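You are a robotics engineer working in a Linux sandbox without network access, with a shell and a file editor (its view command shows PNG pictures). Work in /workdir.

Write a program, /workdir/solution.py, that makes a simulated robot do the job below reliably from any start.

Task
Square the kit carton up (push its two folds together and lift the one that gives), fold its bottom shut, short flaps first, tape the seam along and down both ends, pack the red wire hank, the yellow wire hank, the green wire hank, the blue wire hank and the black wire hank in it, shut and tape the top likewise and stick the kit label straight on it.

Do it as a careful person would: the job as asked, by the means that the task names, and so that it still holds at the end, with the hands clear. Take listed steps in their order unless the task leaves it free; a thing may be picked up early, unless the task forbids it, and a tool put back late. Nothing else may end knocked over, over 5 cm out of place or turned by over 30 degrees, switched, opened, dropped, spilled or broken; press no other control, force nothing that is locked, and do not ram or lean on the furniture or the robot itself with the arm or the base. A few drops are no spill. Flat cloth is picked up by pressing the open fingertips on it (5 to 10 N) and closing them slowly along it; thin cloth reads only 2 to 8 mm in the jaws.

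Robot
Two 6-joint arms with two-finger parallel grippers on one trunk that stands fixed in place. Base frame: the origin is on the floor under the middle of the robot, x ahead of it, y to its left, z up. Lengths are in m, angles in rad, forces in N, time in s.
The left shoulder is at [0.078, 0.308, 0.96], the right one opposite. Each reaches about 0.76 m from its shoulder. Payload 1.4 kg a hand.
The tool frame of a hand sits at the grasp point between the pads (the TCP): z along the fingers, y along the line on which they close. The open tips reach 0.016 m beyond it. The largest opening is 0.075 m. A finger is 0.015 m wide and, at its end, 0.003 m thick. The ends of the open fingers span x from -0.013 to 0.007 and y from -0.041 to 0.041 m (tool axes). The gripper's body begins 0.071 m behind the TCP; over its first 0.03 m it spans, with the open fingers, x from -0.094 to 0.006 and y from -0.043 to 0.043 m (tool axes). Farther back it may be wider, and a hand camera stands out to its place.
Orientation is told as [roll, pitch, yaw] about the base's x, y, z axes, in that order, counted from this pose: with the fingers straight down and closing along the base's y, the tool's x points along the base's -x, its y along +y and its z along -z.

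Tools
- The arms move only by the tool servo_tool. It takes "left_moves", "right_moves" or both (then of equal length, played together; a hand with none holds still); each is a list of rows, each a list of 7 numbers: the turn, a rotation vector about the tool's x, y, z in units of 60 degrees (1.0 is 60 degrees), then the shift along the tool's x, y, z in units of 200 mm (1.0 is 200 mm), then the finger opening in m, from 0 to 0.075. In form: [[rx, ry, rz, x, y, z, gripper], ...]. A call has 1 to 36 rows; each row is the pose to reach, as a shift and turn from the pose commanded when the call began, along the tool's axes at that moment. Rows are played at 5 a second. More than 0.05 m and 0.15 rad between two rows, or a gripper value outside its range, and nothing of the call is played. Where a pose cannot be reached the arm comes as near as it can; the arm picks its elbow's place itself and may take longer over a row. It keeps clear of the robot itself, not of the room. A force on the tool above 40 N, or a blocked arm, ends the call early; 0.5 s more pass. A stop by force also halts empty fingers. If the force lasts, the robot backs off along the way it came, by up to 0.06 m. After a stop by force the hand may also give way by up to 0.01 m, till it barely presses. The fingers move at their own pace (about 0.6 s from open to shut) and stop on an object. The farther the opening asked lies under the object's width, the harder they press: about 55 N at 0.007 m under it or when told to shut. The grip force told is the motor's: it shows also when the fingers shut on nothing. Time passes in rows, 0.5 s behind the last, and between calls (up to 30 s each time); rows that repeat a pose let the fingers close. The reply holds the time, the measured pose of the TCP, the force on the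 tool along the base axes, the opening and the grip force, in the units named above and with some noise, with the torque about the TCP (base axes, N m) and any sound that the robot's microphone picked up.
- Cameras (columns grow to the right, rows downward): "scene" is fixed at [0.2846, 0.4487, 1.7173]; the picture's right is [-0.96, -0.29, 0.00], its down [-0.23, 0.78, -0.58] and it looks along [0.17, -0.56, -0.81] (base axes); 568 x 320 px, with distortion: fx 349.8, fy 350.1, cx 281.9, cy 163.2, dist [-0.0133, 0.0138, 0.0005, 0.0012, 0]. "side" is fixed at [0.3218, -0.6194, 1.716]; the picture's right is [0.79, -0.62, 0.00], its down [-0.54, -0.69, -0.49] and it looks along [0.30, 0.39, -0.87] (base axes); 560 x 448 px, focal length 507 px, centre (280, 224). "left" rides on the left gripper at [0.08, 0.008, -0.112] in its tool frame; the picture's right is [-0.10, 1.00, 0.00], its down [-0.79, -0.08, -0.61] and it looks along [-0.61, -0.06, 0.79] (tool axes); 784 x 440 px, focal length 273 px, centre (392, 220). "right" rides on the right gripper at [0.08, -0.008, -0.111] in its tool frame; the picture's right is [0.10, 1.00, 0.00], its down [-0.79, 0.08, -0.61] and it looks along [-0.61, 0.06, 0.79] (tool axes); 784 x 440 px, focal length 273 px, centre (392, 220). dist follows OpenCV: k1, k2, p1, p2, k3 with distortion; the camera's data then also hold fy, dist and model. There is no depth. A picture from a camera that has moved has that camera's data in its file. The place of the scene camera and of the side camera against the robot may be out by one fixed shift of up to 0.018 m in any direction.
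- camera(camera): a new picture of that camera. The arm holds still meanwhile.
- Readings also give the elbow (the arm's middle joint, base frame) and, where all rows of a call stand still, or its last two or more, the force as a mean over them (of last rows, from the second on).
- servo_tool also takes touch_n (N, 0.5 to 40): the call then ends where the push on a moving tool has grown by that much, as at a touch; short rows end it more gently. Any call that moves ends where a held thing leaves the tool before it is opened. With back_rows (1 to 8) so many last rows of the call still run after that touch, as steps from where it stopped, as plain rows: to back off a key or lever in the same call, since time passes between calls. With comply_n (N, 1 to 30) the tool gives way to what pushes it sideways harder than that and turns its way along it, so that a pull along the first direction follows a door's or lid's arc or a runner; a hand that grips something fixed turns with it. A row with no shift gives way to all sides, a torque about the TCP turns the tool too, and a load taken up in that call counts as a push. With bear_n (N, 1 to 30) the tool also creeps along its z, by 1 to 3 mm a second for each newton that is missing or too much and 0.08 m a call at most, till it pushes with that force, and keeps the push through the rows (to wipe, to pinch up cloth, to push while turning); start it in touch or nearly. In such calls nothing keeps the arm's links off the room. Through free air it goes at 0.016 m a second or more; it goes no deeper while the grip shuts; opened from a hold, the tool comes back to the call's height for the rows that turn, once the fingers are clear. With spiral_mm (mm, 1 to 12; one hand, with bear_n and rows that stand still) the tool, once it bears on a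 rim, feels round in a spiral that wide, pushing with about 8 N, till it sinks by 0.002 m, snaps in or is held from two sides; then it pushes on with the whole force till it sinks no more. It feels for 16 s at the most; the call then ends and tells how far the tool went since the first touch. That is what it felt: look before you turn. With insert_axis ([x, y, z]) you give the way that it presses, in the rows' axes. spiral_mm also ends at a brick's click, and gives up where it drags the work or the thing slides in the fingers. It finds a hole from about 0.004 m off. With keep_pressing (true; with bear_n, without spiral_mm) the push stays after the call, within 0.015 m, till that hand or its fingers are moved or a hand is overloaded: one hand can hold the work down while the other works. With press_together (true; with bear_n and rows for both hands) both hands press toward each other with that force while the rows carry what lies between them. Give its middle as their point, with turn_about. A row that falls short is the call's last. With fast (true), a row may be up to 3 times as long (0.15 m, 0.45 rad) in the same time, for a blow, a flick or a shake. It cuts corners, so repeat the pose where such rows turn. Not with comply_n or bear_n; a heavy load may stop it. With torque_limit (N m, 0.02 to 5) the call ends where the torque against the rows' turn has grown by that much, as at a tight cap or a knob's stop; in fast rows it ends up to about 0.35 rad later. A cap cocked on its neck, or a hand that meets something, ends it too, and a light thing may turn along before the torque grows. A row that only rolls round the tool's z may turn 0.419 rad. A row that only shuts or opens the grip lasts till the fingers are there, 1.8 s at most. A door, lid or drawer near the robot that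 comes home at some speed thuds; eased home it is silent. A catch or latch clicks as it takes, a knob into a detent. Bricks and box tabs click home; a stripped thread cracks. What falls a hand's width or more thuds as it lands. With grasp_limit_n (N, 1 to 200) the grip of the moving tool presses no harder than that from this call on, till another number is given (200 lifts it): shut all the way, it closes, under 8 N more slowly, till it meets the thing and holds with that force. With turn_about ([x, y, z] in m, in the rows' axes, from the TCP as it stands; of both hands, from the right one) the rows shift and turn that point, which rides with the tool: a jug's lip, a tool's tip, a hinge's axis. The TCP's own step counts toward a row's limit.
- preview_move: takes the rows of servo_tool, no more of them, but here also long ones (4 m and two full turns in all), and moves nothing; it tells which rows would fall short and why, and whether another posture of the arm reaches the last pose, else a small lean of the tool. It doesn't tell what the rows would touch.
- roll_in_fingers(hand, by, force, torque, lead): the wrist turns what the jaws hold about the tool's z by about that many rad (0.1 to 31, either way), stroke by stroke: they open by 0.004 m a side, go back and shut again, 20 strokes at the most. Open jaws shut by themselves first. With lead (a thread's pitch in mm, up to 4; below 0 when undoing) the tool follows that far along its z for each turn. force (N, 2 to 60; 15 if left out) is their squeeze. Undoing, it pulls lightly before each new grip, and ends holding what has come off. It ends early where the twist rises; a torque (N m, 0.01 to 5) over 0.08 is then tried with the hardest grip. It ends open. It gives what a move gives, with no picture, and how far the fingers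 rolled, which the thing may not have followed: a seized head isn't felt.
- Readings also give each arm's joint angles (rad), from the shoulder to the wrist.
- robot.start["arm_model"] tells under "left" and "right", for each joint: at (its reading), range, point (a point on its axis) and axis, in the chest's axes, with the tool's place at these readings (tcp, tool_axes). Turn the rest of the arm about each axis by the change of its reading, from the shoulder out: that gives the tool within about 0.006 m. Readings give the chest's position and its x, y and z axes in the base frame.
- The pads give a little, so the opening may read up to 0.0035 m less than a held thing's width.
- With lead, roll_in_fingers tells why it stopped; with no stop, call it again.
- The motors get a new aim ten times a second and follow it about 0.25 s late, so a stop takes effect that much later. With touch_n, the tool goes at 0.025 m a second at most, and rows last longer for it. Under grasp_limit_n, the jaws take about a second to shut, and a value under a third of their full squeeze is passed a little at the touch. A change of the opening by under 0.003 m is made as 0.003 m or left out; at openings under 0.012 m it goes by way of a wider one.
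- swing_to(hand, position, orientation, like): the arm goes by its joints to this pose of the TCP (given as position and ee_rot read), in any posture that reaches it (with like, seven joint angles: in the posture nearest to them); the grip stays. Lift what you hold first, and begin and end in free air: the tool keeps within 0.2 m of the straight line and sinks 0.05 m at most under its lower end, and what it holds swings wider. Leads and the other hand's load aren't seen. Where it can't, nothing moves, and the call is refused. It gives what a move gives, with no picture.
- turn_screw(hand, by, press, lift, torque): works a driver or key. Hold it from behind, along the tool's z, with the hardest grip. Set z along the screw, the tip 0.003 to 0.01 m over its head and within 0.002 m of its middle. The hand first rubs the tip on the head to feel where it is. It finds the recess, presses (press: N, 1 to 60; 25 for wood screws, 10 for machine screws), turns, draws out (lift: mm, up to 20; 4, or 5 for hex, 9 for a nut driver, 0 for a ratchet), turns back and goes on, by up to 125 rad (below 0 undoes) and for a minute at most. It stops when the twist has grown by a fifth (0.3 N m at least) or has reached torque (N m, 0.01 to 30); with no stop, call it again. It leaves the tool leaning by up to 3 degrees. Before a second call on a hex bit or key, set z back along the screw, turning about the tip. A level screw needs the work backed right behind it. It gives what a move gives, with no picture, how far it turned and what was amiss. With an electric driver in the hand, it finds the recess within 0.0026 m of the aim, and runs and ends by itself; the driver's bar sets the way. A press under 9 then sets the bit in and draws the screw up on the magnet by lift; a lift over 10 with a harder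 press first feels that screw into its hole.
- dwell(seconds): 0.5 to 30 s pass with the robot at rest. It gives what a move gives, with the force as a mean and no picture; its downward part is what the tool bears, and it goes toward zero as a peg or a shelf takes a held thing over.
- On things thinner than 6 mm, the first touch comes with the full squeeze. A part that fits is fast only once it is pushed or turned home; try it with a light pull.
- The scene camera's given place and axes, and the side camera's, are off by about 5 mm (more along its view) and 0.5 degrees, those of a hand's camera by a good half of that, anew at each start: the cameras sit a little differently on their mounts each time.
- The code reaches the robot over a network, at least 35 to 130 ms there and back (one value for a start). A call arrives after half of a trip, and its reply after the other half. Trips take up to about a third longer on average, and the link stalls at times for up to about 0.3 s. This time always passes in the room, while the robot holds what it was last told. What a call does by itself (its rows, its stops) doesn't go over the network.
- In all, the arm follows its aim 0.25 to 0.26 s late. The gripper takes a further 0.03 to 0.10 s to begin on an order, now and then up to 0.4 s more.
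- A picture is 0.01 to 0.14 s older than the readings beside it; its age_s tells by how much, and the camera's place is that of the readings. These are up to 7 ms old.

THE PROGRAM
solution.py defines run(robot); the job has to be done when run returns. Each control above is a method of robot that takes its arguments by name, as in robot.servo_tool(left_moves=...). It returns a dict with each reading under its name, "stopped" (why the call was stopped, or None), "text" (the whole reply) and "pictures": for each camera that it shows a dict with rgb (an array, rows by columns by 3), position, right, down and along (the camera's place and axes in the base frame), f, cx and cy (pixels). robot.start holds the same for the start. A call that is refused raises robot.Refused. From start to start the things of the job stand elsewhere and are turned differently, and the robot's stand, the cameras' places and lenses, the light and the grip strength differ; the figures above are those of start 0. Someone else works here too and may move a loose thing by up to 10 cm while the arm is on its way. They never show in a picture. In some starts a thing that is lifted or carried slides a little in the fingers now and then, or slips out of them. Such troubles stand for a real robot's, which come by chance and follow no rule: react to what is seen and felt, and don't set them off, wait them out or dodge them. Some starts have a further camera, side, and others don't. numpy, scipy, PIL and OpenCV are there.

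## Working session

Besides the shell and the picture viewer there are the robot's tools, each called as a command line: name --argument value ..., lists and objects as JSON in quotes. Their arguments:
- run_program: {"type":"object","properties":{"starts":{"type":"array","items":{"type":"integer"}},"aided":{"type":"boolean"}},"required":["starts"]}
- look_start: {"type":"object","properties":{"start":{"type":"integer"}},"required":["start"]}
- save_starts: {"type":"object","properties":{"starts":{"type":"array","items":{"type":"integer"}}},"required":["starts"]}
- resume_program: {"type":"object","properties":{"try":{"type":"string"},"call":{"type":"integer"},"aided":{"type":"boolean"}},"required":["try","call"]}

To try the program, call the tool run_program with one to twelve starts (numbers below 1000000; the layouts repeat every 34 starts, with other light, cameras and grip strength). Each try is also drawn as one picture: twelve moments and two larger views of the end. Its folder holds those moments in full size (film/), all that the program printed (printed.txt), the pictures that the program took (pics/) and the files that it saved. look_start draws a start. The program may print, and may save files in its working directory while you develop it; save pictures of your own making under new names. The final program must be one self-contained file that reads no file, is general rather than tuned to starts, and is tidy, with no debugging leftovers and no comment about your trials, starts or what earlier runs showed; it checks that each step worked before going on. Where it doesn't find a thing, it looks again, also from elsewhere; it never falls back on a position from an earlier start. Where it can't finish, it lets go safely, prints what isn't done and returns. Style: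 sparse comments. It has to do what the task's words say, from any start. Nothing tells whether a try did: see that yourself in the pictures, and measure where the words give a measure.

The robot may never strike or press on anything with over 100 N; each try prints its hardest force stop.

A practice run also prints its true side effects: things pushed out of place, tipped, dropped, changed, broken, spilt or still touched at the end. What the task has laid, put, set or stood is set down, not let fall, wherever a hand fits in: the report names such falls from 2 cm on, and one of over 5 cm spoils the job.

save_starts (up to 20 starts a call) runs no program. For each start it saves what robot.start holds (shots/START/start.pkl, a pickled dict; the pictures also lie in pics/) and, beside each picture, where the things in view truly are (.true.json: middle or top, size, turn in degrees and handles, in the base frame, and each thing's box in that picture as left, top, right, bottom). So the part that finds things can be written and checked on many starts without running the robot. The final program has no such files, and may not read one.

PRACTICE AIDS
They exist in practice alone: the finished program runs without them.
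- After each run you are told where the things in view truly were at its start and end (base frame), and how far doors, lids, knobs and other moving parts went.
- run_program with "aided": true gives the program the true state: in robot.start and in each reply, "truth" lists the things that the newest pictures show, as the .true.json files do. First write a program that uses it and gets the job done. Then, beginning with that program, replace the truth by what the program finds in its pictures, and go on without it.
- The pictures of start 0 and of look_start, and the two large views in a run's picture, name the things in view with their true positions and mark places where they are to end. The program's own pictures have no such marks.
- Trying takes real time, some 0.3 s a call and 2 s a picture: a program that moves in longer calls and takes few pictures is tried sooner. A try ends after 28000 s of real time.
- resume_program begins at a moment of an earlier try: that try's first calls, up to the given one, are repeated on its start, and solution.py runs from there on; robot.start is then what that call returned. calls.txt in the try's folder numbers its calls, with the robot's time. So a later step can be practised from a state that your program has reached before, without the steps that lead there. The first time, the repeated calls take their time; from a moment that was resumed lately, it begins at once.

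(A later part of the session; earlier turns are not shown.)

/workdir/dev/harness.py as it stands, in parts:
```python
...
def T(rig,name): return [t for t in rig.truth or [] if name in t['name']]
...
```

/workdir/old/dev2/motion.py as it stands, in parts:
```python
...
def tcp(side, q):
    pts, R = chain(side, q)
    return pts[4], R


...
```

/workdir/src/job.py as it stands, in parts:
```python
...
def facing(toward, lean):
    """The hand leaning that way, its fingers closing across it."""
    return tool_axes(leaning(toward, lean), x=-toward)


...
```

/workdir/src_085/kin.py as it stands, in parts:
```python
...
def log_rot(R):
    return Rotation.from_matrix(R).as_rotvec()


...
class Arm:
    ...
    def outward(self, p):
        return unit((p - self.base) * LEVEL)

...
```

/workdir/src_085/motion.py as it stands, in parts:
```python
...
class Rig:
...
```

```bash
cd /workdir && sed -n 284,291p src/job.py; cat dev/mk.sh; ls dev; cat dev/sum.py; cat dev/lg.sh; ls runs | tail -8; ls runs/086_start17
```

```text
        while depth:
            self.rig.move({h: [tip(goals[h][0] - d * Z, *goals[h][1:])] for h, d in depth.items()}, step=0.004)
            depth = {h: d + 0.005 for h, d in depth.items() if h.pos[2] - h.p[2] < 0.006 and d < 0.014}

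    def square_up(self):
        gaps = [0.011, 0.008, 0.014, 0.011, 0.005, 0.016]
        for _ in range(25):
            if not self.flat_in_place():
#!/bin/bash
# mk.sh RUN CALL "steps" [-]  (RUN = s: from the start); extra code on stdin if the last arg is -
cd /workdir
{ echo "import sys; sys.path.insert(0,'/workdir/dev')"; echo "from harness import *"
  [ "${@: -1}" = - ] && cat
  echo "def run(robot):"
  if [ "$1" = s ]; then echo "    play(robot,[$2])"; else echo "    play(robot,[$3],ck=('$1',$2))"; fi; } > solution.py
python -c "import solution" && python -m pyflakes src/job.py 2>/dev/null | grep -v "import \*\|may be undefined"; true
__pycache__
crop.py
dry.py
geo.py
gunerr.py
harness.py
lay.py
lg.sh
mk.sh
ortho.py
sheet.py
sum.py
t15.py
t16.py
t17.py
t18.py
t19.py
t20.py
t21.py
t22.py
t23.py
t24.py
t25.py
t26.py
t27.py
t28.py
t29.py
t30.py
t31.py
t32.py
t33.py
t34.py
t35.py
t36.py
vis.py
world.py
import sys,glob,re
# sum.py RUN [v]: one line a step
for d in sorted(glob.glob(f'/workdir/runs/{sys.argv[1]}*')):
    try: L=open(d+'/log.txt').read().split('\n')
    except OSError: print(d,'no log'); continue
    o=d.split('/')[-1]+':'; fits=[]; t=0
    def flush():
        global o,fits
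        if fits: o+=f' [{len(fits)}x s{min(f[0] for f in fits)} m{max(f[1] for f in fits)*100:.0f}]'
        fits=[]
    for l in L:
        m=re.match(r'#\d+ t(\d+)',l); t=m[1] if m else t
        if l.startswith('=='): flush(); o+=' '+l[3:] if l[3:] not in('report','plan','survey','finish') else ''
        elif l.startswith('CHECKP'): flush(); o+='@'+l.split()[1] if not o.endswith('@'+l.split()[1]) else ''
        elif l.startswith('Carton'):
            m=re.search(r'\] (\d+) \[(\S+) +(\S+?) *\]$',l); fits.append((int(m[1]),max(float(m[2]),float(m[3]))))
        elif l.startswith(('Gun','Label')): o+=' '+l[0]+re.search(r'\] (\d+ \[.*)$',l)[1].replace('0.','.')
        elif l.startswith(('cover','heard','skew','survey','Failed','kin.Failed','left','right')) or 'Error' in l: o+=' {'+re.sub(r' +',' ',l.split(' butt')[0]).replace('0.','.')+'}'
        elif 'STOP' in l: o+=' STOP'+l.split()[0]+':'+l.split()[2]
        elif 'out of reach' in l: o+=' REACH'+l.split()[0]+':'+l.split()[2]+'('+(re.findall(r'row \d+: ([^;)]*)',l) or [''])[0][:40]+')'
        elif 'REFUSED' in l: o+=' REFUSED'+l.split()[0]
        elif l.startswith('#') and ('thud' in l or 'held' in l or 'left the' in l): o+=' !'+l.split()[0]+':'+l.split()[2]
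    flush(); print(o,'t',t,'\n')
#!/bin/bash
cd /workdir; d=$(ls -d runs/${2:-}* | tail -1); echo $d; cat $d/log.txt | sed 's/ o0.0 / /g; s/{.stops so far.*//; s/STOP stopped in row/STOP/; s/\([^0-9]\)0\.\([0-9]\)/\1.\2/g; s/\. / /g; s/\.\]/]/g; s/the force on the tool passed its limit/force/; s/the arm was blocked.*/blocked/' | sed "s/ o.02[12][0-9]*//; s/ {.stopped in.*|/ |/" | grep -v "cam [a-z]*$\|CHECKP" | cut -c1-${1:-190} | head -${H:-70}
082_start3
083_start3
084_start3
085_start3
086_start10
086_start12
086_start17
086_start20
c002_left.jpg
c002_left.pkl
c003_right.jpg
c003_right.pkl
c005_left.jpg
c005_left.pkl
c006_right.jpg
c006_right.pkl
c008_left.jpg
c008_left.pkl
c009_right.jpg
c009_right.pkl
c011_left.jpg
c011_left.pkl
c012_right.jpg
c012_right.pkl
c014_left.jpg
c014_left.pkl
c015_right.jpg
c015_right.pkl
c017_scene.jpg
c017_scene.pkl
c018_side.jpg
c018_side.pkl
c022_left.jpg
c022_left.pkl
c029_left.jpg
c029_left.pkl
c034_left.jpg
c034_left.pkl
c048_left.jpg
c048_left.pkl
c053_left.jpg
c053_left.pkl
c065_left.jpg
c065_left.pkl
c069_left.jpg
c069_left.pkl
c082_left.jpg
c082_left.pkl
c084_left.jpg
c084_left.pkl
c085_right.jpg
c085_right.pkl
c086_scene.jpg
c086_scene.pkl
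c087_side.jpg
c087_side.pkl
c093_left.jpg
c093_left.pkl
c094_right.jpg
c094_right.pkl
c095_scene.jpg
c095_scene.pkl
c096_side.jpg
c096_side.pkl
c098_left.jpg
c098_left.pkl
c099_right.jpg
c099_right.pkl
c100_scene.jpg
c100_scene.pkl
c101_side.jpg
c101_side.pkl
c126_left.jpg
c126_left.pkl
c127_right.jpg
c127_right.pkl
c128_scene.jpg
c128_scene.pkl
c129_side.jpg
c129_side.pkl
c131_left.jpg
c131_left.pkl
c132_right.jpg
c132_right.pkl
c133_scene.jpg
c133_scene.pkl
c134_side.jpg
c134_side.pkl
c143_left.jpg
c143_left.pkl
c144_right.jpg
c144_right.pkl
c145_scene.jpg
c145_scene.pkl
c146_side.jpg
c146_side.pkl
c148_left.jpg
c148_left.pkl
c149_right.jpg
c149_right.pkl
c150_scene.jpg
c150_scene.pkl
c151_side.jpg
c151_side.pkl
c163_left.jpg
c163_left.pkl
c164_right.jpg
c164_right.pkl
c165_scene.jpg
c165_scene.pkl
c166_side.jpg
c166_side.pkl
c174_left.jpg
c174_left.pkl
c175_right.jpg
c175_right.pkl
c176_scene.jpg
c176_scene.pkl
c177_side.jpg
c177_side.pkl
c179_left.jpg
c179_left.pkl
c180_right.jpg
c180_right.pkl
c181_scene.jpg
c181_scene.pkl
c182_side.jpg
c182_side.pkl
c192_left.jpg
c192_left.pkl
c193_right.jpg
c193_right.pkl
c194_scene.jpg
c194_scene.pkl
c195_side.jpg
c195_side.pkl
c199_left.jpg
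c199_left.pkl
c200_right.jpg
c200_right.pkl
c201_scene.jpg
c201_scene.pkl
c202_side.jpg
c202_side.pkl
c204_left.jpg
c204_left.pkl
c205_right.jpg
c205_right.pkl
c206_scene.jpg
c206_scene.pkl
c207_side.jpg
c207_side.pkl
c210_left.jpg
c210_left.pkl
c211_right.jpg
c211_right.pkl
c212_scene.jpg
c212_scene.pkl
c213_side.jpg
c213_side.pkl
c219_right.jpg
c219_right.pkl
c221_right.jpg
c221_right.pkl
c223_right.jpg
c223_right.pkl
c241_right.jpg
c241_right.pkl
c251_left.jpg
c251_left.pkl
c252_right.jpg
c252_right.pkl
c253_scene.jpg
c253_scene.pkl
c254_side.jpg
c254_side.pkl
c255_left.jpg
c255_left.pkl
c256_right.jpg
c256_right.pkl
c257_scene.jpg
c257_scene.pkl
c258_side.jpg
c258_side.pkl
c260_left.jpg
c260_left.pkl
c261_right.jpg
c261_right.pkl
c262_scene.jpg
c262_scene.pkl
c263_side.jpg
c263_side.pkl
c271_left.jpg
c271_left.pkl
c272_right.jpg
c272_right.pkl
c273_scene.jpg
c273_scene.pkl
c274_side.jpg
c274_side.pkl
c276_left.jpg
c276_left.pkl
c277_right.jpg
c277_right.pkl
c278_scene.jpg
c278_scene.pkl
c279_side.jpg
c279_side.pkl
c288_left.jpg
c288_left.pkl
c289_right.jpg
c289_right.pkl
c290_scene.jpg
c290_scene.pkl
c291_side.jpg
c291_side.pkl
c296_left.jpg
c296_left.pkl
c303_left.jpg
c303_left.pkl
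c304_right.jpg
c304_right.pkl
c305_scene.jpg
c305_scene.pkl
c306_side.jpg
c306_side.pkl
c315_left.jpg
c315_left.pkl
c322_left.jpg
c322_left.pkl
c323_right.jpg
c323_right.pkl
c324_scene.jpg
c324_scene.pkl
c325_side.jpg
c325_side.pkl
c334_left.jpg
c334_left.pkl
c341_left.jpg
c341_left.pkl
c342_right.jpg
c342_right.pkl
c343_scene.jpg
c343_scene.pkl
c344_side.jpg
c344_side.pkl
c352_left.jpg
c352_left.pkl
c358_left.jpg
c358_left.pkl
c359_right.jpg
c359_right.pkl
c360_scene.jpg
c360_scene.pkl
c361_side.jpg
c361_side.pkl
c370_left.jpg
c370_left.pkl
c377_left.jpg
c377_left.pkl
c378_right.jpg
c378_right.pkl
c379_scene.jpg
c379_scene.pkl
c380_side.jpg
c380_side.pkl
c386_left.jpg
c386_left.pkl
c387_right.jpg
c387_right.pkl
c388_scene.jpg
c388_scene.pkl
c389_side.jpg
c389_side.pkl
c400_left.jpg
c400_left.pkl
c401_right.jpg
c401_right.pkl
c402_scene.jpg
c402_scene.pkl
c403_side.jpg
c403_side.pkl
c411_left.jpg
c411_left.pkl
c412_right.jpg
c412_right.pkl
c413_scene.jpg
c413_scene.pkl
c414_side.jpg
c414_side.pkl
c416_left.jpg
c416_left.pkl
c417_right.jpg
c417_right.pkl
c418_scene.jpg
c418_scene.pkl
c419_side.jpg
c419_side.pkl
c428_left.jpg
c428_left.pkl
c429_right.jpg
c429_right.pkl
c430_scene.jpg
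c430_scene.pkl
c431_side.jpg
c431_side.pkl
c435_left.jpg
c435_left.pkl
c436_right.jpg
c436_right.pkl
c437_scene.jpg
c437_scene.pkl
c438_side.jpg
c438_side.pkl
c444_right.jpg
c444_right.pkl
c446_right.jpg
c446_right.pkl
c448_right.jpg
c448_right.pkl
c465_right.jpg
c465_right.pkl
c474_left.jpg
c474_left.pkl
c475_right.jpg
c475_right.pkl
c476_scene.jpg
c476_scene.pkl
c477_side.jpg
c477_side.pkl
c478_left.jpg
c478_left.pkl
c479_right.jpg
c479_right.pkl
c480_scene.jpg
c480_scene.pkl
c481_side.jpg
c481_side.pkl
c483_left.jpg
c483_left.pkl
c484_right.jpg
c484_right.pkl
c485_scene.jpg
c485_scene.pkl
c486_side.jpg
c486_side.pkl
c487_left.jpg
c487_left.pkl
c488_right.jpg
c488_right.pkl
c489_scene.jpg
c489_scene.pkl
c490_side.jpg
c490_side.pkl
c495_left.jpg
c495_left.pkl
c496_right.jpg
c496_right.pkl
c497_scene.jpg
c497_scene.pkl
c498_side.jpg
c498_side.pkl
c505_left.jpg
c505_left.pkl
c506_right.jpg
c506_right.pkl
c507_scene.jpg
c507_scene.pkl
c508_side.jpg
c508_side.pkl
c515_left.jpg
c515_left.pkl
c516_right.jpg
c516_right.pkl
c517_scene.jpg
c517_scene.pkl
c518_side.jpg
c518_side.pkl
c519_left.jpg
c519_left.pkl
c520_right.jpg
c520_right.pkl
c521_scene.jpg
c521_scene.pkl
c522_side.jpg
c522_side.pkl
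c527_left.jpg
c527_left.pkl
c528_right.jpg
c528_right.pkl
c529_scene.jpg
c529_scene.pkl
c530_side.jpg
c530_side.pkl
c531_left.jpg
c531_left.pkl
c532_right.jpg
c532_right.pkl
c533_scene.jpg
c533_scene.pkl
c534_side.jpg
c534_side.pkl
calls.txt
ck124.pkl
ck146.pkl
ck161.pkl
ck18.pkl
ck195.pkl
ck258.pkl
ck274.pkl
ck291.pkl
ck384.pkl
ck398.pkl
ck431.pkl
ck481.pkl
ck534.pkl
ck535.pkl
ck82.pkl
film
film.png
log.txt
pics
printed.txt
replies.pkl
solution.py
```

```bash
cd /workdir && cat dev/head.py dev/tail.py 2>/dev/null; cat dev/dry.py; cat dev/world.py
```

```text
"""Ideal robot and eyes: reach of all steps in each layout."""
from world import *
import io,contextlib
ALL=['plan','clear_hanks','square_up','stand_up','fold_short','fold_long','seal','tip_over','set_upright','pack','fold_short','fold_long','seal','stick_label','finish']
def dry(s,steps=ALL):
    J=world(s); rig,E=J.rig,J.eyes; log=[]
    for h in rig.hands: h.p,h.R=J.home(h)[:2]; h.pos,h.rot=h.p,h.R
    def play(plans,**k):
        for h in plans:
            h.q=h.goal; h.pos,h.rot=h.p,h.R; g0=h.g; h.g=plans[h][-1][1]; w=where()
            if g0!=h.g: h.opening=h.g or (.05 if any(n in w for n in('hank','put_in')) else .0217 if 'gun' in w else 0)
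            if h.side=='left' and 'squeeze' in w:
                c,u=E.carton.origin,E.carton.axes[:,0]; h.pos=h.pos-u*max(0,(tip_of(h)-c)@u+.172)
        return True
    old=rig.move
    def move(paths,**k):
        w=where()
        for h,path in paths.items():
            p,R=h.p,h.R
            for b in path if k.get('step')!=.045 else path[-1:]:
                p,R=p if b[0] is None else b[0],R if b[1] is None else b[1]; Re=h.arm.eased(p,R)
                log.append((w,h.side,h.arm.ik(p,Re)[1],np.degrees(norm(log_rot(R.T@Re))),p))
        return old(paths,**k)
    rig.play,rig.move,rig.settle,rig.call=play,move,lambda *a,**k:None,lambda *a,**k:{}
    def see_carton(g,*a): E.carton=copy(g); return True
    E.see_carton=see_carton; E.see_hank=lambda *a:True; E.see_fixture=lambda *a:True; E.butt=lambda:0*X; E.look=lambda *a:[]
    E.borne_out=lambda *a:True; Label.search=Label.refine=lambda s,*a,**k:s
    def draw(hand,c,height,old=J.draw_in): old(hand,c,height); E.hanks[c]=E.hanks[c]-.08*hand.arm.outward(E.hanks[c])
    J.draw_in=draw; err=''
    with contextlib.redirect_stdout(io.StringIO()):
        for st in steps:
            try: getattr(J,st)()
            except Failed as e: err=f'{st} {e} '+traceback.format_exc().split('job.py", line ')[-1].split('\n')[0]; break
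    return J,log,err
if __name__=='__main__':
    for s in map(int,sys.argv[1:]) if sys.argv[1:] else range(34):
        J,log,err=dry(s); bad={}
        for w,h,m,e,p in log:
            if m<0 or e>16: k=w+h[0]; bad[k]=min(bad.get(k,(1,0)),(round(m*100),-round(e)))
        print(s,err,' '.join(f'{k}{v[0]}/{-v[1]}' for k,v in bad.items()))
"""Offline: a job with true places and rough table edges for each layout."""
from geo import *
from lay import things
import types
def world(s):
    f=f'/workdir/out/world{s}.pkl'; st=pickle.load(open(f'/workdir/shots/{s}/start.pkl','rb'))
    job=Job(Rig(types.SimpleNamespace(start=st))); E=job.eyes; th=things(s); g=lambda n:[t for t in th if t['name']==n or n in('gun','hank') and n in t['name']]
    if g('kit carton'): t=g('kit carton')[0]; a=rad(t['yaw']); E.carton=flat_at(vec(*t['centre'])+.0715*az(a),a)
    else: E.carton=flat_at(vec(.42,-.2,0),rad(-173))
    if g('gun'): t=g('gun')[0]; a=rad(t['yaw']); E.gun=Gun(*(vec(*t['centre'])+.0345*az(a)+.008*cross(Z,az(a)))[:2],a)
    else: E.gun=Gun(.5,-.55,0)
    t=g('kit label')[0]; E.label=Label(*t['centre'][:2],rad(t['yaw']+90))
    E.hanks={c:at_height(t['centre'],HANK_Z) for c,t in zip(COLOURS,g('hank'))}
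    if not os.path.exists(f):
        E.map_table([E.view(k,p,0) for k,p in st['pictures'].items()]*4); pickle.dump((E.front,E.side,E.back),open(f,'wb'))
    E.front,E.side,E.back=pickle.load(open(f,'rb'))
    return job
if __name__=='__main__':
    for s in range(34):
        E=world(s).eyes; print(s,np.round([E.front,E.side,E.back],2),E.gun.state.round(2),end='; ')
```

```bash
cd /workdir && cat dev/harness.py; cat dev/geo.py | head -60; python dev/sum.py 086
```

```text
"""Development only: logging, checkpoints."""
import sys; sys.path[:0]=['/workdir/src','/workdir/dev']
import pickle,time,os,glob,json,re,traceback
from job import *
import see,motion,job as jobmod
np.set_printoptions(precision=3,suppress=True,linewidth=200)
STD={'stopped','text','time_s','chest position','chest axes','truth','pictures','taken'}
def short(n): return ''.join(w[0] for w in n.replace('kit carton ','').replace('back','Kack').split()).upper()
def truth_line(tr):
    out=[];ang=[]
    for t in tr or []:
        if t['name']=='kit carton': out.append(f"C{t['centre']} yaw{t.get('yaw')} tilt{t.get('tilt')}")
        elif 'now' in t: ang.append(f"{short(t['name'])}={t['now']:.0f}") if abs(t['now'])>=0.5 and short(t['name']) not in('KW',) else 0
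    return ' '.join(out+sorted(ang))
def tidy(o): return re.sub(r'(?<=\S) +(?=[\d\]-])',' ',o).replace('[ ','[')
def where():
    fs=[f for f in traceback.extract_stack() if f.filename.endswith(('job.py','solution.py'))]
    return f'{fs[-1].name}:{fs[-1].lineno}' if fs else ''
class LogRig(Rig):
    def __init__(s,robot):
        super().__init__(robot); s.n=0; s.was={}; s.truth=robot.start.get('truth'); s.f=open('replies.pkl','wb'); s.seen=list(s.truth or [])
    def call(s,name,**k):
        s.n+=1
        try: r=super().call(name,**k)
        except s.robot.Refused as e:
            print(f'#{s.n} {name} REFUSED',e); raise
        pickle.dump((s.n,name,k,{a:b for a,b in r.items() if a!='pictures'},{h.side:dict(vars(h)) for h in s.hands}),s.f); s.f.flush()
        if r.get('truth'):
            s.truth=r['truth']; s.seen=[t for t in s.seen if t['name'] not in [u['name'] for u in s.truth]]+s.truth
        if name=='camera':
            p=r['pictures'][k['camera']]
            cv2.imwrite(f"c{s.n:03d}_{k['camera']}.jpg",p['rgb'][:,:,::-1],[1,97])
            pickle.dump({a:b for a,b in p.items() if a!='rgb'},open(f"c{s.n:03d}_{k['camera']}.pkl",'wb'))
            o=f"#{s.n} cam {k['camera']}"
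        else: o=f"#{s.n} t{r.get('time_s')} {where()} "+('' if name=='servo_tool' else name)
        for H in s.hands:
            h=H.side
            if (h+'_moves' in k or k.get('hand')==h or name=='dwell') and h+'_position' in r:
                o+=f" {h[0].upper()}{H.pos} F{H.force.round()} o{H.opening} e{((H.pos-H.p)*1000).round().astype(int)}{np.degrees(log_rot(H.rot@H.R.T)).round().astype(int)}"
        ex={a:b for a,b in r.items() if a not in STD and not a.startswith(('left_','right_')) and 'joints allow' not in a and a!='stops so far'}
        if r.get('stopped'): o+=f" STOP {r['stopped']}"
        if ex: o+=f" {ex}"
        tl=truth_line(r.get('truth'))
        cur=dict(re.findall(r'([A-Z]+)=(-?\d+)',tl)); head=re.match(r'C\[.*?tilt\S+',tl); cur['C']=head[0] if head else s.was.get('C','')
        num=lambda t:vec(*map(float,re.findall(r'-?\d+\.?\d*',t)))
        new={k:v for k,v in cur.items() if v and (k not in s.was or np.abs((num(v)-num(s.was[k]))*((1e3,1e3,1e3,1,1) if k=='C' else 1)).max()>1.5)}
        if new: o+='  | '+' '.join(v if k=='C' else f'{k}={v}' for k,v in new.items()); s.was.update(new)
        print(tidy(o),flush=True); return r
def T(rig,name): return [t for t in rig.truth or [] if name in t['name']]
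class Keep(pickle.Pickler):
    def persistent_id(s,o): return 'rig' if isinstance(o,Rig) else 'eyes' if isinstance(o,Eyes) else o.side if isinstance(o,Hand) else None
def save(job):
    rig=job.rig
    Keep(open(f'ck{rig.n}.pkl','wb')).dump((rig.n,rig.heard,[vars(h) for h in rig.hands],{k:v for k,v in vars(job.eyes).items() if k!='views'},vars(job))); print('CHECKPOINT',rig.n)
def restore(job,ck):
    rig=job.rig
    class Take(pickle.Unpickler):
        def persistent_load(s,k): return {'rig':rig,'eyes':job.eyes,'left':rig.left,'right':rig.right}[k]
    rig.n,rig.heard,hands,eyes,own=Take(open(sorted(glob.glob(f'/workdir/runs/{ck[0]}*/ck{ck[1]}.pkl'))[0],'rb')).load()
    for h,d in zip(rig.hands,hands): vars(h).update(d)
    vars(job.eyes).update(eyes); vars(job).update(own)
def _print(*a,**k): builtins.print(*[round(float(x),3) if isinstance(x,float) else x for x in a],**k)
import builtins; see.print=jobmod.print=_print
def play(robot,steps,ck=None,make=LogRig):
    if make is LogRig: sys.stdout=open('log.txt','w',buffering=1)
    job=Job(make(robot))
    if ck: restore(job,ck)
    for st in steps:
        name,*args=st if isinstance(st,tuple) else (st,); print('==',getattr(name,'__name__',name),*args)
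        try: (name(job,*args) if callable(name) else getattr(job,name)(*args))
        except Exception as e:
            print(traceback.format_exc()[-900:]); print('FAILED',repr(e),file=sys.__stdout__); break
        save(job)
    return job
def report(job):
    E=job.eyes; th=job.rig.seen; o=''
    HK=[vec(*t['centre']) for t in th if 'hank' in t['name']]
    if HK: o+='hk '+' '.join(f"{c[:3]}{min(((p-h)[:2]*1000 for h in HK),key=norm).round().astype(int)}" for c,p in E.hanks.items())
    for t in th:
        a=rad(t.get('yaw',0)); u=az(a)
        if t['name']=='kit carton' and E.carton.rest=='lying': m,p=E.carton,vec(*t['centre'])+.0715*u
        elif 'gun' in t['name']: m,p=E.gun,vec(*t['centre'])+.0345*u+.008*cross(Z,u)
        elif t['name']=='kit label': m,p,a=E.label,vec(*t['centre']),a+np.pi/2
        else: continue
        o+=f" {type(m).__name__}{(((m.state[:3]-p)@turn(Z,a))[:2]*1000).round().astype(int)}{np.degrees(wrap(m.state[2]-a)):.1f}"
    print(tidy(o))
def snap(job,*cams):
    for c in cams or ('left','right','scene'): job.rig.call('camera',camera=c)
def watch(job,where_,*cams):
    """take pictures after every move made in the named functions"""
    rig=job.rig; old=rig.play
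    def play_(plans,**k):
        ok=old(plans,**k)
        if where().split(':')[0] in where_: snap(job,*cams)
        return ok
    rig.play=play_
def ends(job):
    """look at both end walls"""
    rig,L,R=job.rig,job.left,job.right; c,s,w=job.lid()
    rig.travel({R:[(c-.17*s-.04*w+.12*Z,facing(s,10),OPEN),(c-.17*s-.03*w-.01*Z,facing(s,10),OPEN)],
                L:[(L.p+.05*Z,None,None),(c+.15*s+.1*w+.05*Z,tool_axes(leaning(L.arm.outward(c+.15*s+.1*w),30),x=unit(w+.7*s)),OPEN)]})
    snap(job,'right','left')
    rig.travel({R:[(c-.17*s-.04*w+.12*Z,None,None)],L:[(L.p+.08*Z,None,None)]})
ALL=['survey',report,'plan','clear_hanks','square_up','stand_up','fold_short','fold_long','seal','tip_over','set_upright','pack','fold_short','fold_long','seal','stick_label','finish']
def rest(name,second=False):
    i=[k for k,n in enumerate(ALL) if n==name][-1 if second else 0]; return ALL[i:]
"""Development only: rough shapes for clearance checks and drawings."""
from harness import *
from scipy.spatial import cKDTree
import cv2
def boxpts(lo,hi,d=0.008):
    g=[np.linspace(a,b,max(2,int((b-a)/d)+2)) for a,b in zip(lo,hi)]
    P=np.stack(np.meshgrid(*g,indexing='ij'),-1).reshape(-1,3)
    return P[((np.abs(P-lo)<1e-9)|(np.abs(P-hi)<1e-9)).any(1)]
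def cyl(a,b,r,d=0.01):
    a,b=np.array(a,float),np.array(b,float); R=tool_axes(b-a,y=vec(.3,.5,.81))
    ang=np.linspace(0,6.283,max(6,int(6.283*r/d)),endpoint=False)
    ring=(R[:,:2]@np.array([np.cos(ang),np.sin(ang)])).T
    return np.vstack([a+(b-a)*t+r*ring for t in np.linspace(0,1,int(norm(b-a)/d)+2)]+[e+r*k*ring for e in(a,b) for k in(.1,.55)])
def fingers(g):
    out=[]
    for z in np.linspace(0.016,-0.071,12):
        k=(0.016-z)/0.087; th=min(0.031,0.003+0.033*k); xl=-0.011-0.07*k
        for s in(-1,1):
            for x in np.linspace(xl,0.006,int((0.006-xl)/0.008)+2):
                out+=[(x,s*g/2,z),(x,s*(g/2+th),z)]
    return np.array(out)
BODY=np.vstack([boxpts(vec(-.094,-.045,-.10),vec(.006,.045,-.071)),cyl((-.044,0,-.1),(-.044,0,-.195),.031),
   boxpts(vec(-.022,-.024,-.026),vec(.022,.024,0))@turn(Y,-0.658).T+vec(.08,0,-.112),cyl((-.02,0,-.125),(.07,0,-.123),.009)])
def hand_pts(side,p,R,g=0,arm=True,finger=True):
    P=[p+BODY@R.T]+([p+fingers(g or 0)@R.T] if finger else [])
    if arm:
        q,m=Arm(side).ik(p,R); pts,_=Arm(side).chain(q); ax=(R@turn(Z,-q[5]))[:,0]
        P+=[cyl(pts[3]-0.035*ax,pts[3]+0.05*ax,.031,.015),cyl(pts[3],pts[2],.032,.015),cyl(pts[2],pts[1],.032,.02),cyl(pts[1],pts[0],.035,.02)]
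    return np.vstack(P)
def gap(A,B): return float(cKDTree(A).query(B)[0].min())
def quad(a,u,v,d=0.008):
    return np.array([a+u*i+v*j for i in np.linspace(0,1,int(norm(u)/d)+2) for j in np.linspace(0,1,int(norm(v)/d)+2)])
def carton_pts(c,s,short=(0,0),long=(0,0),depth=0.16,up=Z,walls=True):
    w=np.cross(up,s); P=[]
    for e,a,b in zip((-1,1),short,long):
        if walls: P+=[quad(c+e*.1*s-.07*w,.14*w,-depth*up),quad(c+e*.07*w-.1*s,.2*s,-depth*up)]
        if a is not None: P.append(quad(c+e*.1*s-.068*w,.136*w,.07*(up*np.cos(rad(a))-e*s*np.sin(rad(a)))))
        if b is not None: P.append(quad(c+e*.07*w-.098*s,.196*s,.07*(up*np.cos(rad(b))-e*w*np.sin(rad(b)))))
    return np.vstack(P)
def draw(rows,c,s=X,size=380,span=0.62,name='/workdir/out/g.png'):
    """rows: list of lists of point sets; three views each"""
    w=np.cross(Z,s); cols=[(60,120,190),(220,80,0),(0,0,220),(0,150,0),(120,120,120),(200,0,200)]; out=[]
    for sets in rows:
        ims=[]
        for a,b in((-Y,X),(s,Z),(-w,Z)):
            im=np.full((size,size,3),255,'u1')
            for P,col in zip(sets,cols):
                uv=np.c_[(P-c)@a,-(P-c)@b]/span*size+size/2
                for x,y in uv.astype(int): cv2.circle(im,(x,y),1,col,-1)
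            if b is Z: yy=int((c[2]-TABLE)/span*size+size/2); cv2.line(im,(0,yy),(size,yy),(0,0,0))
            cv2.rectangle(im,(0,0),(size-1,size-1),(0,0,0)); ims.append(im)
        out.append(np.vstack(ims))
    cv2.imwrite(name,np.hstack(out))
086_start10: {survey .746}@18 clear_hanks@69 square_up REACH#77:slide_flat:275(the arm would meet the robot's body) REACH#81:slide_flat:277(the arm would meet the robot's body) REACH#95:slide_flat:275(the arm would meet the robot's body) REACH#99:slide_flat:277(the arm would meet the robot's body) STOP#114:slide_flat:276 REACH#127:slide_flat:275(the arm would meet the robot's body) REACH#131:slide_flat:277(the arm would meet the robot's body) {kin.Failed: the carton does not open} [50x s208 m10] t 505 

086_start12: {survey .751}@18 clear_hanks@36 square_up STOP#64:squeeze_open:333 [3x s179 m6]@79 stand_up [3x s128 m7]@100 fold_short [1x s148 m3]@115 fold_long [4x s96 m9]@149 seal G56 [.04 .19] {heard 1} {cover [1. .29 1. ]} [1x s194 m3]@198 tip_over [2x s123 m9]@213 set_upright [2x s164 m12]@229 pack REACH#251:take_hank:199(the arm would meet the robot's body) REACH#253:take_hank:201(the arm would meet the robot's body) REACH#263:take_hank:199(the arm would meet the robot's body) REACH#265:take_hank:201(the arm would meet the robot's body) REACH#275:take_hank:199(the arm would meet the robot's body) REACH#277:take_hank:201(the arm would meet the robot's body) REACH#287:take_hank:199(the arm would meet the robot's body) REACH#290:take_hank:201(the arm would meet the robot's body) REACH#300:take_hank:199(the arm would meet the robot's body) REACH#302:take_hank:201(the arm would meet the robot's body) REACH#312:take_hank:199(the arm would meet the robot's body) REACH#314:take_hank:201(the arm would meet the robot's body) REACH#324:take_hank:199(the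 arm would meet the robot's body) REACH#326:take_hank:201(the arm would meet the robot's body) REACH#336:take_hank:199(the arm would meet the robot's body) REACH#338:take_hank:201(the arm would meet the robot's body) {kin.Failed: the yellow hank cannot be gripped} [1x s178 m1] t 484 

086_start17: {survey .854}@18 clear_hanks@82 square_up STOP#110:squeeze_open:333 [3x s164 m6]@124 stand_up [3x s124 m4]@146 fold_short [1x s124 m7]@161 fold_long [4x s83 m7]@195 seal G36 [.2  .19] G46 [.05 .15] G40 [.07 .24] {heard 1} {cover [1. .14 1. ]} [1x s138 m6]@258 tip_over [2x s122 m9]@274 set_upright [2x s89 m12]@291 pack [5x s111 m8]@384 fold_short [1x s114 m5]@398 fold_long [4x s86 m8]@431 seal G44 [.04 .17] {heard 2} {cover [1. . .14]} [1x s136 m7]@481 stick_label L48 [.07 .01] {right (1, 15) 15.0} L38 [.07 .05] L65 [.13 .  ] L64 [.13 .  ] {skew .355} [4x s143 m13]@534@535 t 761 

086_start20: {survey .751}@18 clear_hanks@53 square_up STOP#81:squeeze_open:333 [3x s176 m11]@95 stand_up [3x s130 m8]@116 fold_short [1x s144 m11]@129 fold_long [4x s86 m10]@164 seal G44 [.04 .14] {heard 1} {cover [1. . .]} [1x s152 m5]@211 tip_over [2x s62 m17]@226 set_upright [2x s129 m9]@242 pack [5x s100 m7]@333 fold_short [1x s117 m11]@347 fold_long {kin.Failed: the long flaps are not shut} [4x s68 m25] t 581 
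```

```bash
cd /workdir && grep -n "#24[5-9]\|#25[0-4]" runs/086_start12/log.txt | cut -c1-420; echo; grep -n "^plan\|#7[0-9] \|#8[0-9] \|^Carton" runs/086_start10/log.txt | grep -v cam | head -22 | cut -c1-420
```

```text
312:#245 t371.3 put_in:679  L[0.423 -0.05 0.787] F[11. -14. -2.] o0.0634 e[-2 1 -4][0 0 0]
313:#246 t374.1 put_in:680  L[0.423 -0.09 0.953] F[10. -11. 2.] o0.0634 e[3 -3 7][-1 -1 0]
314:#247 t378.1 fly:76  L[0.241 0.029 0.958] F[6. -6. 4.] o0.0749 e[1 0 -2][0 0 0]
315:#248 t379.9 take_hank:193  L[0.237 0.03 0.83 ] F[-1. -0. 4.] o0.0749 e[-3 2 -2][0 1 0]
316:#249 t381.0 take_hank:194  L[0.24 0.028 0.831] F[-2. 0. 6.] o0.0749 e[0 -1 -1][0 0 0]
317:#250 cam left
319:#251 t382.4 take_hank:199  L[0.24 0.028 0.801] F[-2. -1. 4.] o0.0749 e[-2 2 9][0 0 0] {'left hand out of reach, approached as far as the arm can': "row 3 (row 3: the arm would meet the robot's body; short by 0.01 m and 0.0 rad)"}
320:#252 t383.3 take_hank:199 swing_to L[0.241 0.027 0.801] F[-2. 2. 0.] o0.0749 e[1 -1 0][0 0 0]
321:#253 t384.2 take_hank:201  L[0.241 0.028 0.801] F[-0. 0. 3.] o0.0749 e[-1 1 39][0 0 0] {'left hand out of reach, approached as far as the arm can': "row 1 (row 1: the arm would meet the robot's body; short by 0.012 m and 0.0 rad)"}
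322:#254 t385.0 take_hank:201 swing_to L[0.241 0.028 0.801] F[-0. 0. -0.] o0.0749 e[0 0 0][0 0 0]

26:plan [ 0.52 -0.15  0.74] [ 0.335 -0.16   0.74 ] [ 0.335 -0.155  0.74 ] [ 0.46 -0.23  0.74]
88:#70 t113.1 fly:76  L[0.354 -0.162 0.854] F[-7. 8. 1.] o0.0 e[-2 -2 -4][0 1 -1] R[0.425 -0.333 0.856] F[1. 0. 4.] o0.0 e[-2 0 -3][0 0 -1]
93:Carton lying [ 0.401 -0.253] [-5.  2.  0. -0.  0. -0.] 220 [0.01 0.  ]
94:#75 t115.1 land:282  L[0.352 -0.16 0.772] F[-0. -1. 4.] o0.0 e[-4 0 -6][0 1 0] R[0.422 -0.332 0.775] F[1. 0. 3.] o0.0 e[-5 0 -3][0 1 -1]
95:#76 t117.1 land:285  L[0.358 -0.168 0.768] F[-3. 2. 9.] o0.0 e[1 -8 11][-2 0 0] R[0.437 -0.334 0.768] F[-2. -0. 11.] o0.0 e[10 -1 12][0 -3 -1]  | KBF=1
96:#77 t119.9 slide_flat:275  L[0.38 -0.14 0.766] F[-10. 8. 14.] o0.0 e[-24 -8 7][-1 1 -2] R[0.361 -0.319 0.768] F[6. -2. 1.] o0.0 e[67 -31 10][0 -4 -7] {'right hand out of reach, approached as far as the arm can': "row 11 (row 11: the arm would meet the robot's body; short by 0.007 m and 0.0 rad)"}
97:#78 t120.8 slide_flat:275 swing_to L[0.38 -0.143 0.768] F[-1. 3. 3.] o0.0 e[-1 -3 2][-1 0 0]
98:#79 t121.6 slide_flat:275 swing_to R[0.363 -0.32 0.77 ] F[0. -1. 0.] o0.0 e[3 -1 2][0 -1 0]
99:#80 t122.8 slide_flat:276  L[0.38 -0.144 0.8 ] F[-0. 0. -5.] o0.0 e[-1 -4 4][-1 0 0] R[0.365 -0.319 0.8 ] F[-0. -2. -6.] o0.0 e[4 0 2][0 -1 0]
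100:#81 t124.6 slide_flat:277  L[0.309 -0.074 0.936] F[6. -7. 2.] o0.0 e[32 -42 -26][-2 -1 0] R[0.288 -0.294 0.928] F[-2. -1. -5.] o0.0 e[77 -4 -33][0 -4 -2] {'right hand out of reach, approached as far as the arm can': "row 6 (row 6: the arm would meet the robot's body; short by 0.01 m and 0.0 rad)"}
101:#82 t125.4 slide_flat:277 swing_to L[0.306 -0.071 0.932] F[0. -0. -0.] o0.0 e[-3 3 -4][1 1 0]
102:#83 t126.2 slide_flat:277 swing_to R[0.283 -0.295 0.926] F[0. -0. -1.] o0.0 e[0 -1 0][0 0 0]
107:Carton lying [ 0.39  -0.245] [-28.   2.  -0.   0.  -0.   0.] 258 [0.   0.04]
108:#88 t129.6 fly:76  L[0.345 -0.152 0.852] F[-5. 10. 0.] o0.0 e[-1 0 -6][1 1 1] R[0.414 -0.325 0.858] F[-7. 2. -0.] o0.0 e[-2 1 -1][0 0 0]
113:Carton lying [ 0.39  -0.245] [-28.   1.  -0.  -0.  -0.  -0.] 208 [0.  0.1]
127:Carton lying [ 0.38  -0.226] [-48.   2.  -0.   0.  -0.   0.] 267 [0. 0.]
133:Carton lying [ 0.379 -0.227] [-48.   2.   0.   0.  -0.   0.] 214 [0.   0.03]
143:Carton lying [ 0.45  -0.222] [-38.   2.  -0.   0.  -0.  -0.] 265 [0.   0.02]
149:Carton lying [ 0.448 -0.222] [-38.   2.  -0.   0.  -0.  -0.] 217 [0.   0.05]
163:Carton lying [ 0.384 -0.193] [-67.   2.   0.   0.  -0.   0.] 279 [0. 0.]
169:Carton lying [ 0.384 -0.194] [-67.   2.   0.   0.  -0.   0.] 237 [0. 0.]
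179:Carton lying [ 0.474 -0.202] [-49.   2.  -0.   0.  -0.  -0.] 276 [0.01 0.01]
```

View /workdir/runs/086_start10/film.png

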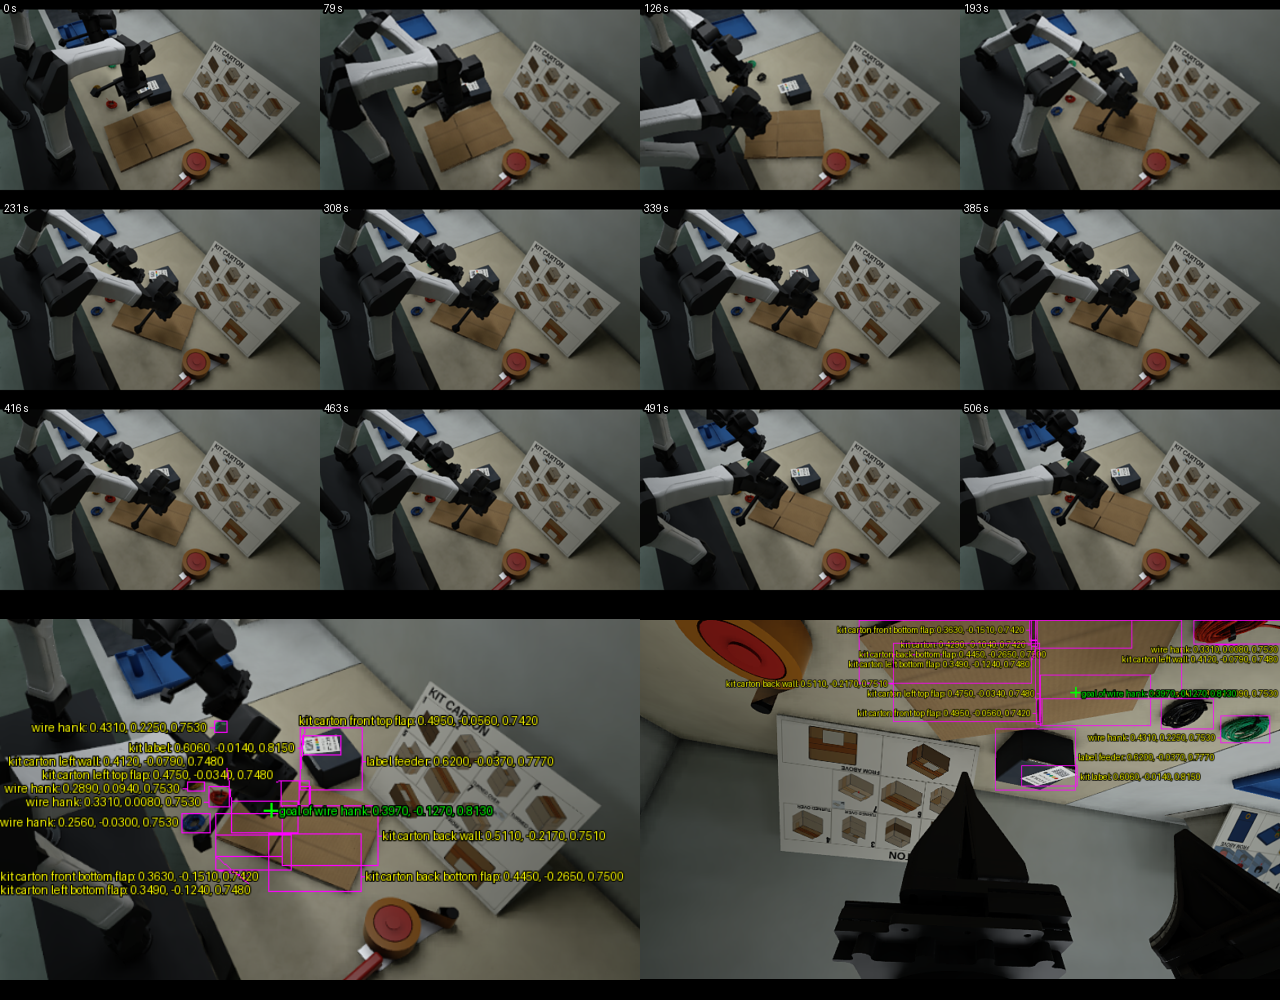

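```bash
cd /workdir && sed -n 113,260p runs/086_start10/log.txt | grep -v "cam [a-z]*$\|cam [a-z]* " | cut -c1-230 | head -48
cat > solution.py <<'EOF'
import sys; sys.path.insert(0,'/workdir/dev')
from harness import *
def run(robot):
    rig=Rig(robot); out=[]
    rng=np.random.default_rng(1)
    def rows(h,poses):
        p0,R0=h.told.tcp(h.command)
        return [np.r_[log_rot(R0.T@R)*3/np.pi,R0.T@(p-p0)*5,0.075].tolist() for p,R in poses]
    h=rig.left
    R=facing(h.arm.outward(vec(.3,0,0)),12)
    r=robot.preview_move(left_moves=rows(h,[(vec(.35,.03,.95),R),(vec(.35,.03,.77),R),(vec(.15,.03,.77),R),(vec(.35,.03,.77),R),(vec(.35,.03,.85),R),(vec(.12,.03,.85),R)]))
    print(r)
    print(robot.start['arm_model'])
EOF
```

```text
Carton lying [ 0.39  -0.245] [-28.   1.  -0.  -0.  -0.  -0.] 208 [0.  0.1]
#93 t131.7 land:282  L[0.343 -0.151 0.772] F[1. -0. 3.] o0.0 e[-2 1 -6][1 1 1] R[0.411 -0.326 0.775] F[1. 2. 4.] o0.0 e[-4 0 -4][0 1 0]
#94 t133.7 land:285  L[0.348 -0.159 0.767] F[-0. 1. 8.] o0.0 e[3 -6 11][-2 -1 0] R[0.428 -0.327 0.769] F[-3. 1. 12.] o0.0 e[12 -2 12][0 -4 0]  | C[0.338, -0.219, 0.742] yaw-24.0 tilt0
#95 t136.5 slide_flat:275  L[0.37 -0.123 0.766] F[1. -8. 5.] o0.0 e[-18 -15 8][-2 -1 -2] R[0.362 -0.308 0.768] F[6. -3. 1.] o0.0 e[83 -40 10][0 -4 -10] {'right hand out of reach, approached as far as the arm can': "row 11 (row 11:
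#96 t137.3 slide_flat:275 swing_to L[0.369 -0.125 0.767] F[-1. 1. 2.] o0.0 e[-1 -2 1][0 0 0]
#97 t138.2 slide_flat:275 swing_to R[0.364 -0.309 0.77 ] F[-0. -1. 0.] o0.0 e[3 -1 1][0 -1 0]
#98 t139.3 slide_flat:276  L[0.37 -0.126 0.801] F[-1. 0. -4.] o0.0 e[0 -3 5][-1 0 0] R[0.366 -0.309 0.802] F[-1. -2. -5.] o0.0 e[4 -1 4][0 -1 0]
#99 t141.1 slide_flat:277  L[0.297 -0.052 0.935] F[6. -6. 1.] o0.0 e[35 -39 -26][-3 -2 0] R[0.288 -0.282 0.926] F[-1. -2. -5.] o0.0 e[91 -1 -36][0 -4 -3] {'right hand out of reach, approached as far as the arm can': "row 6 (row 6:
#100 t141.9 slide_flat:277 swing_to L[0.294 -0.048 0.931] F[-1. 1. -1.] o0.0 e[-3 4 -4][1 1 0]
#101 t142.7 slide_flat:277 swing_to R[0.284 -0.282 0.923] F[-0. -0. 0.] o0.0 e[0 0 0][0 0 0]
Carton lying [ 0.38  -0.226] [-48.   2.  -0.   0.  -0.   0.] 267 [0. 0.]
#106 t145.4 fly:76  L[0.342 -0.13 0.853] F[-4. 10. -0.] o0.0 e[2 2 -6][0 1 1] R[0.399 -0.312 0.857] F[-7. 1. 1.] o0.0 e[0 -2 -1][0 1 0]
Carton lying [ 0.379 -0.227] [-48.   2.   0.   0.  -0.   0.] 214 [0.   0.03]
#111 t147.5 land:282  L[0.34 -0.129 0.771] F[-1. 0. 4.] o0.0 e[-1 3 -8][1 1 1] R[0.397 -0.312 0.777] F[1. 1. 4.] o0.0 e[-3 -1 -1][0 1 0]
#112 t149.5 land:285  L[0.344 -0.137 0.767] F[-1. 4. 8.] o0.0 e[3 -5 10][-1 -1 0] R[0.413 -0.312 0.769] F[-3. 1. 11.] o0.0 e[14 -2 12][0 -4 0]
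#113 t155.8 slide_flat:275  L[0.489 -0.114 0.765] F[-28. 5. 20.] o0.0 e[-82 -62 7][-4 11 -10] R[0.502 -0.264 0.765] F[-7. -9. 14.] o0.0 e[10 -49 7][-9 -2 -8]  | LTF=0
#114 t158.0 slide_flat:276  L[0.502 -0.102 0.769] F[-6. 5. 1.] o0.0 e[-70 -50 -20][-3 10 -9] R[0.495 -0.22 0.791] F[-0. -1. -0.] o0.0 e[3 -5 3][-1 0 -1] STOP stopped in row 6 (left hand): the arm was blocked (hand on something out
#115 t160.7 slide_flat:277  L[0.402 0.006 0.965] F[8. -6. 1.] o0.0 e[1 -2 4][-1 0 0] R[0.367 -0.24 0.963] F[5. -0. 2.] o0.0 e[-1 -1 1][0 -1 0]
Carton lying [ 0.45  -0.222] [-38.   2.  -0.   0.  -0.  -0.] 265 [0.   0.02]
#120 t164.7 fly:76  L[0.404 -0.132 0.855] F[-7. 9. 0.] o0.0 e[0 -1 -4][0 0 0] R[0.475 -0.303 0.854] F[-7. 1. 1.] o0.0 e[0 0 -5][0 0 0]
Carton lying [ 0.448 -0.222] [-38.   2.  -0.   0.  -0.  -0.] 217 [0.   0.05]
#125 t166.7 land:282  L[0.403 -0.132 0.773] F[0. -0. 3.] o0.0 e[-1 -1 -5][1 0 0] R[0.472 -0.303 0.775] F[0. 1. 5.] o0.0 e[-3 1 -4][0 1 0]
#126 t168.7 land:285  L[0.408 -0.138 0.766] F[-1. 1. 8.] o0.0 e[4 -8 10][-1 -1 0] R[0.487 -0.303 0.768] F[-2. 2. 8.] o0.0 e[11 0 12][0 -3 0]
#127 t172.5 slide_flat:275  L[0.387 -0.092 0.765] F[5. -7. 3.] o0.0 e[23 -16 7][-2 -2 1] R[0.359 -0.27 0.769] F[6. -0. 2.] o0.0 e[92 -29 10][1 -4 -10] {'right hand out of reach, approached as far as the arm can': "row 16 (row 16: 
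#128 t173.4 slide_flat:275 swing_to L[0.387 -0.094 0.767] F[-0. 0. 1.] o0.0 e[0 -2 1][-1 0 0]
#129 t174.2 slide_flat:275 swing_to R[0.361 -0.27 0.769] F[1. -1. 1.] o0.0 e[2 -1 1][0 0 0]
#130 t175.4 slide_flat:276  L[0.388 -0.095 0.799] F[1. -1. -5.] o0.0 e[1 -4 4][-1 0 0] R[0.363 -0.269 0.8 ] F[0. -1. -7.] o0.0 e[5 0 2][0 -1 0]
#131 t177.4 slide_flat:277  L[0.29 -0.021 0.933] F[5. -5. 1.] o0.0 e[36 -36 -28][-2 -1 1] R[0.28 -0.256 0.923] F[-1. -3. -5.] o0.0 e[85 11 -38][1 -4 -2] {'right hand out of reach, approached as far as the arm can': "row 6 (row 6: 
#132 t178.4 slide_flat:277 swing_to L[0.29 -0.019 0.932] F[1. -1. 2.] o0.0 e[-1 2 -1][0 0 0]
#133 t179.2 slide_flat:277 swing_to R[0.28 -0.255 0.923] F[1. -0. 0.] o0.0 e[0 0 0][0 0 0]
Carton lying [ 0.384 -0.193] [-67.   2.   0.   0.  -0.   0.] 279 [0. 0.]
#138 t181.9 fly:76  L[0.359 -0.092 0.855] F[-7. 7. 1.] o0.0 e[1 2 -3][0 0 0] R[0.39 -0.282 0.856] F[-6. 0. 1.] o0.0 e[1 -1 -2][0 0 0]
Carton lying [ 0.384 -0.194] [-67.   2.   0.   0.  -0.   0.] 237 [0. 0.]
#143 t184.0 land:282  L[0.358 -0.092 0.774] F[0. -1. 4.] o0.0 e[0 3 -4][1 0 0] R[0.384 -0.285 0.775] F[0. 0. 4.] o0.0 e[-6 -4 -3][0 1 -1]
#144 t186.0 land:285  L[0.363 -0.098 0.766] F[-2. 2. 8.] o0.0 e[5 -3 10][-1 -1 0] R[0.402 -0.285 0.769] F[-3. -1. 12.] o0.0 e[12 -3 12][0 -4 -1]  | C[0.363, -0.133, 0.742] yaw-62.0 tilt0
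#145 t191.0 slide_flat:275  L[0.503 -0.094 0.764] F[-18. 4. 17.] o0.0 e[-52 -45 5][-5 9 -8] R[0.506 -0.277 0.766] F[-14. -9. 22.] o0.0 e[-4 -47 8][-8 1 -7]  | C[0.43, -0.15, 0.742] yaw-49.0 tilt0
#146 t192.8 slide_flat:276  L[0.516 -0.077 0.776] F[-1. -7. -5.] o0.0 e[-39 -28 -13][-1 6 -6] R[0.511 -0.232 0.791] F[0. -0. -6.] o0.0 e[2 -2 3][-1 0 -1]
#147 t195.2 slide_flat:277  L[0.401 0.008 0.963] F[8. -4. 1.] o0.0 e[1 -1 2][0 -1 0] R[0.369 -0.244 0.961] F[6. -1. 2.] o0.0 e[2 -5 0][-1 -1 -1]
Carton lying [ 0.474 -0.202] [-49.   2.  -0.   0.  -0.  -0.] 276 [0.01 0.01]
#152 t198.5 fly:76  L[0.435 -0.108 0.853] F[-8. 9. 0.] o0.0 e[1 0 -6][1 0 0] R[0.494 -0.295 0.853] F[-7. 0. 0.] o0.0 e[1 -8 -5][-1 1 -2]
Carton lying [ 0.473 -0.203] [-49.   2.  -0.   0.  -0.   0.] 231 [0.01 0.02]
#157 t200.6 land:282  L[0.431 -0.106 0.771] F[0. -0. 3.] o0.0 e[-3 3 -7][1 1 0] R[0.49 -0.295 0.775] F[0. 2. 4.] o0.0 e[-3 -8 -4][-1 1 -2]
#158 t202.6 land:285  L[0.436 -0.111 0.765] F[-2. 2. 8.] o0.0 e[2 -3 9][-1 -1 0] R[0.5 -0.295 0.768] F[-3. -1. 11.] o0.0 e[7 -8 11][-1 -2 -2]  | KTF=-1
#159 t206.9 slide_flat:275  L[0.461 -0.106 0.763] F[-25. 6. 22.] o0.0 e[-100 -52 5][-5 18 -11] R[0.487 -0.241 0.767] F[-1. -7. 6.] o0.0 e[14 -28 9][-5 -4 -6]
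#160 t208.7 slide_flat:276  L[0.516 -0.07 0.769] F[-5. -4. -4.] o0.0 e[-45 -17 -20][0 9 -5] R[0.477 -0.218 0.791] F[-0. -1. -6.] o0.0 e[4 -5 3][-1 0 -2]
#161 t211.1 slide_flat:277  L[0.402 0.009 0.963] F[7. -3. 2.] o0.0 e[2 0 2][0 0 0] R[0.37 -0.244 0.965] F[-0. 1. -4.] o0.0 e[2 -5 4][-1 -1 -1]
Carton lying [ 0.466 -0.194] [-52.   2.   0.   0.  -0.  -0.] 289 [0.01 0.  ]
#166 t214.4 fly:76  L[0.425 -0.1 0.853] F[-7. 8. 1.] o0.0 e[-2 0 -6][1 0 0] R[0.484 -0.285 0.856] F[-6. 1. 0.] o0.0 e[1 -5 -2][-1 1 -2]
```

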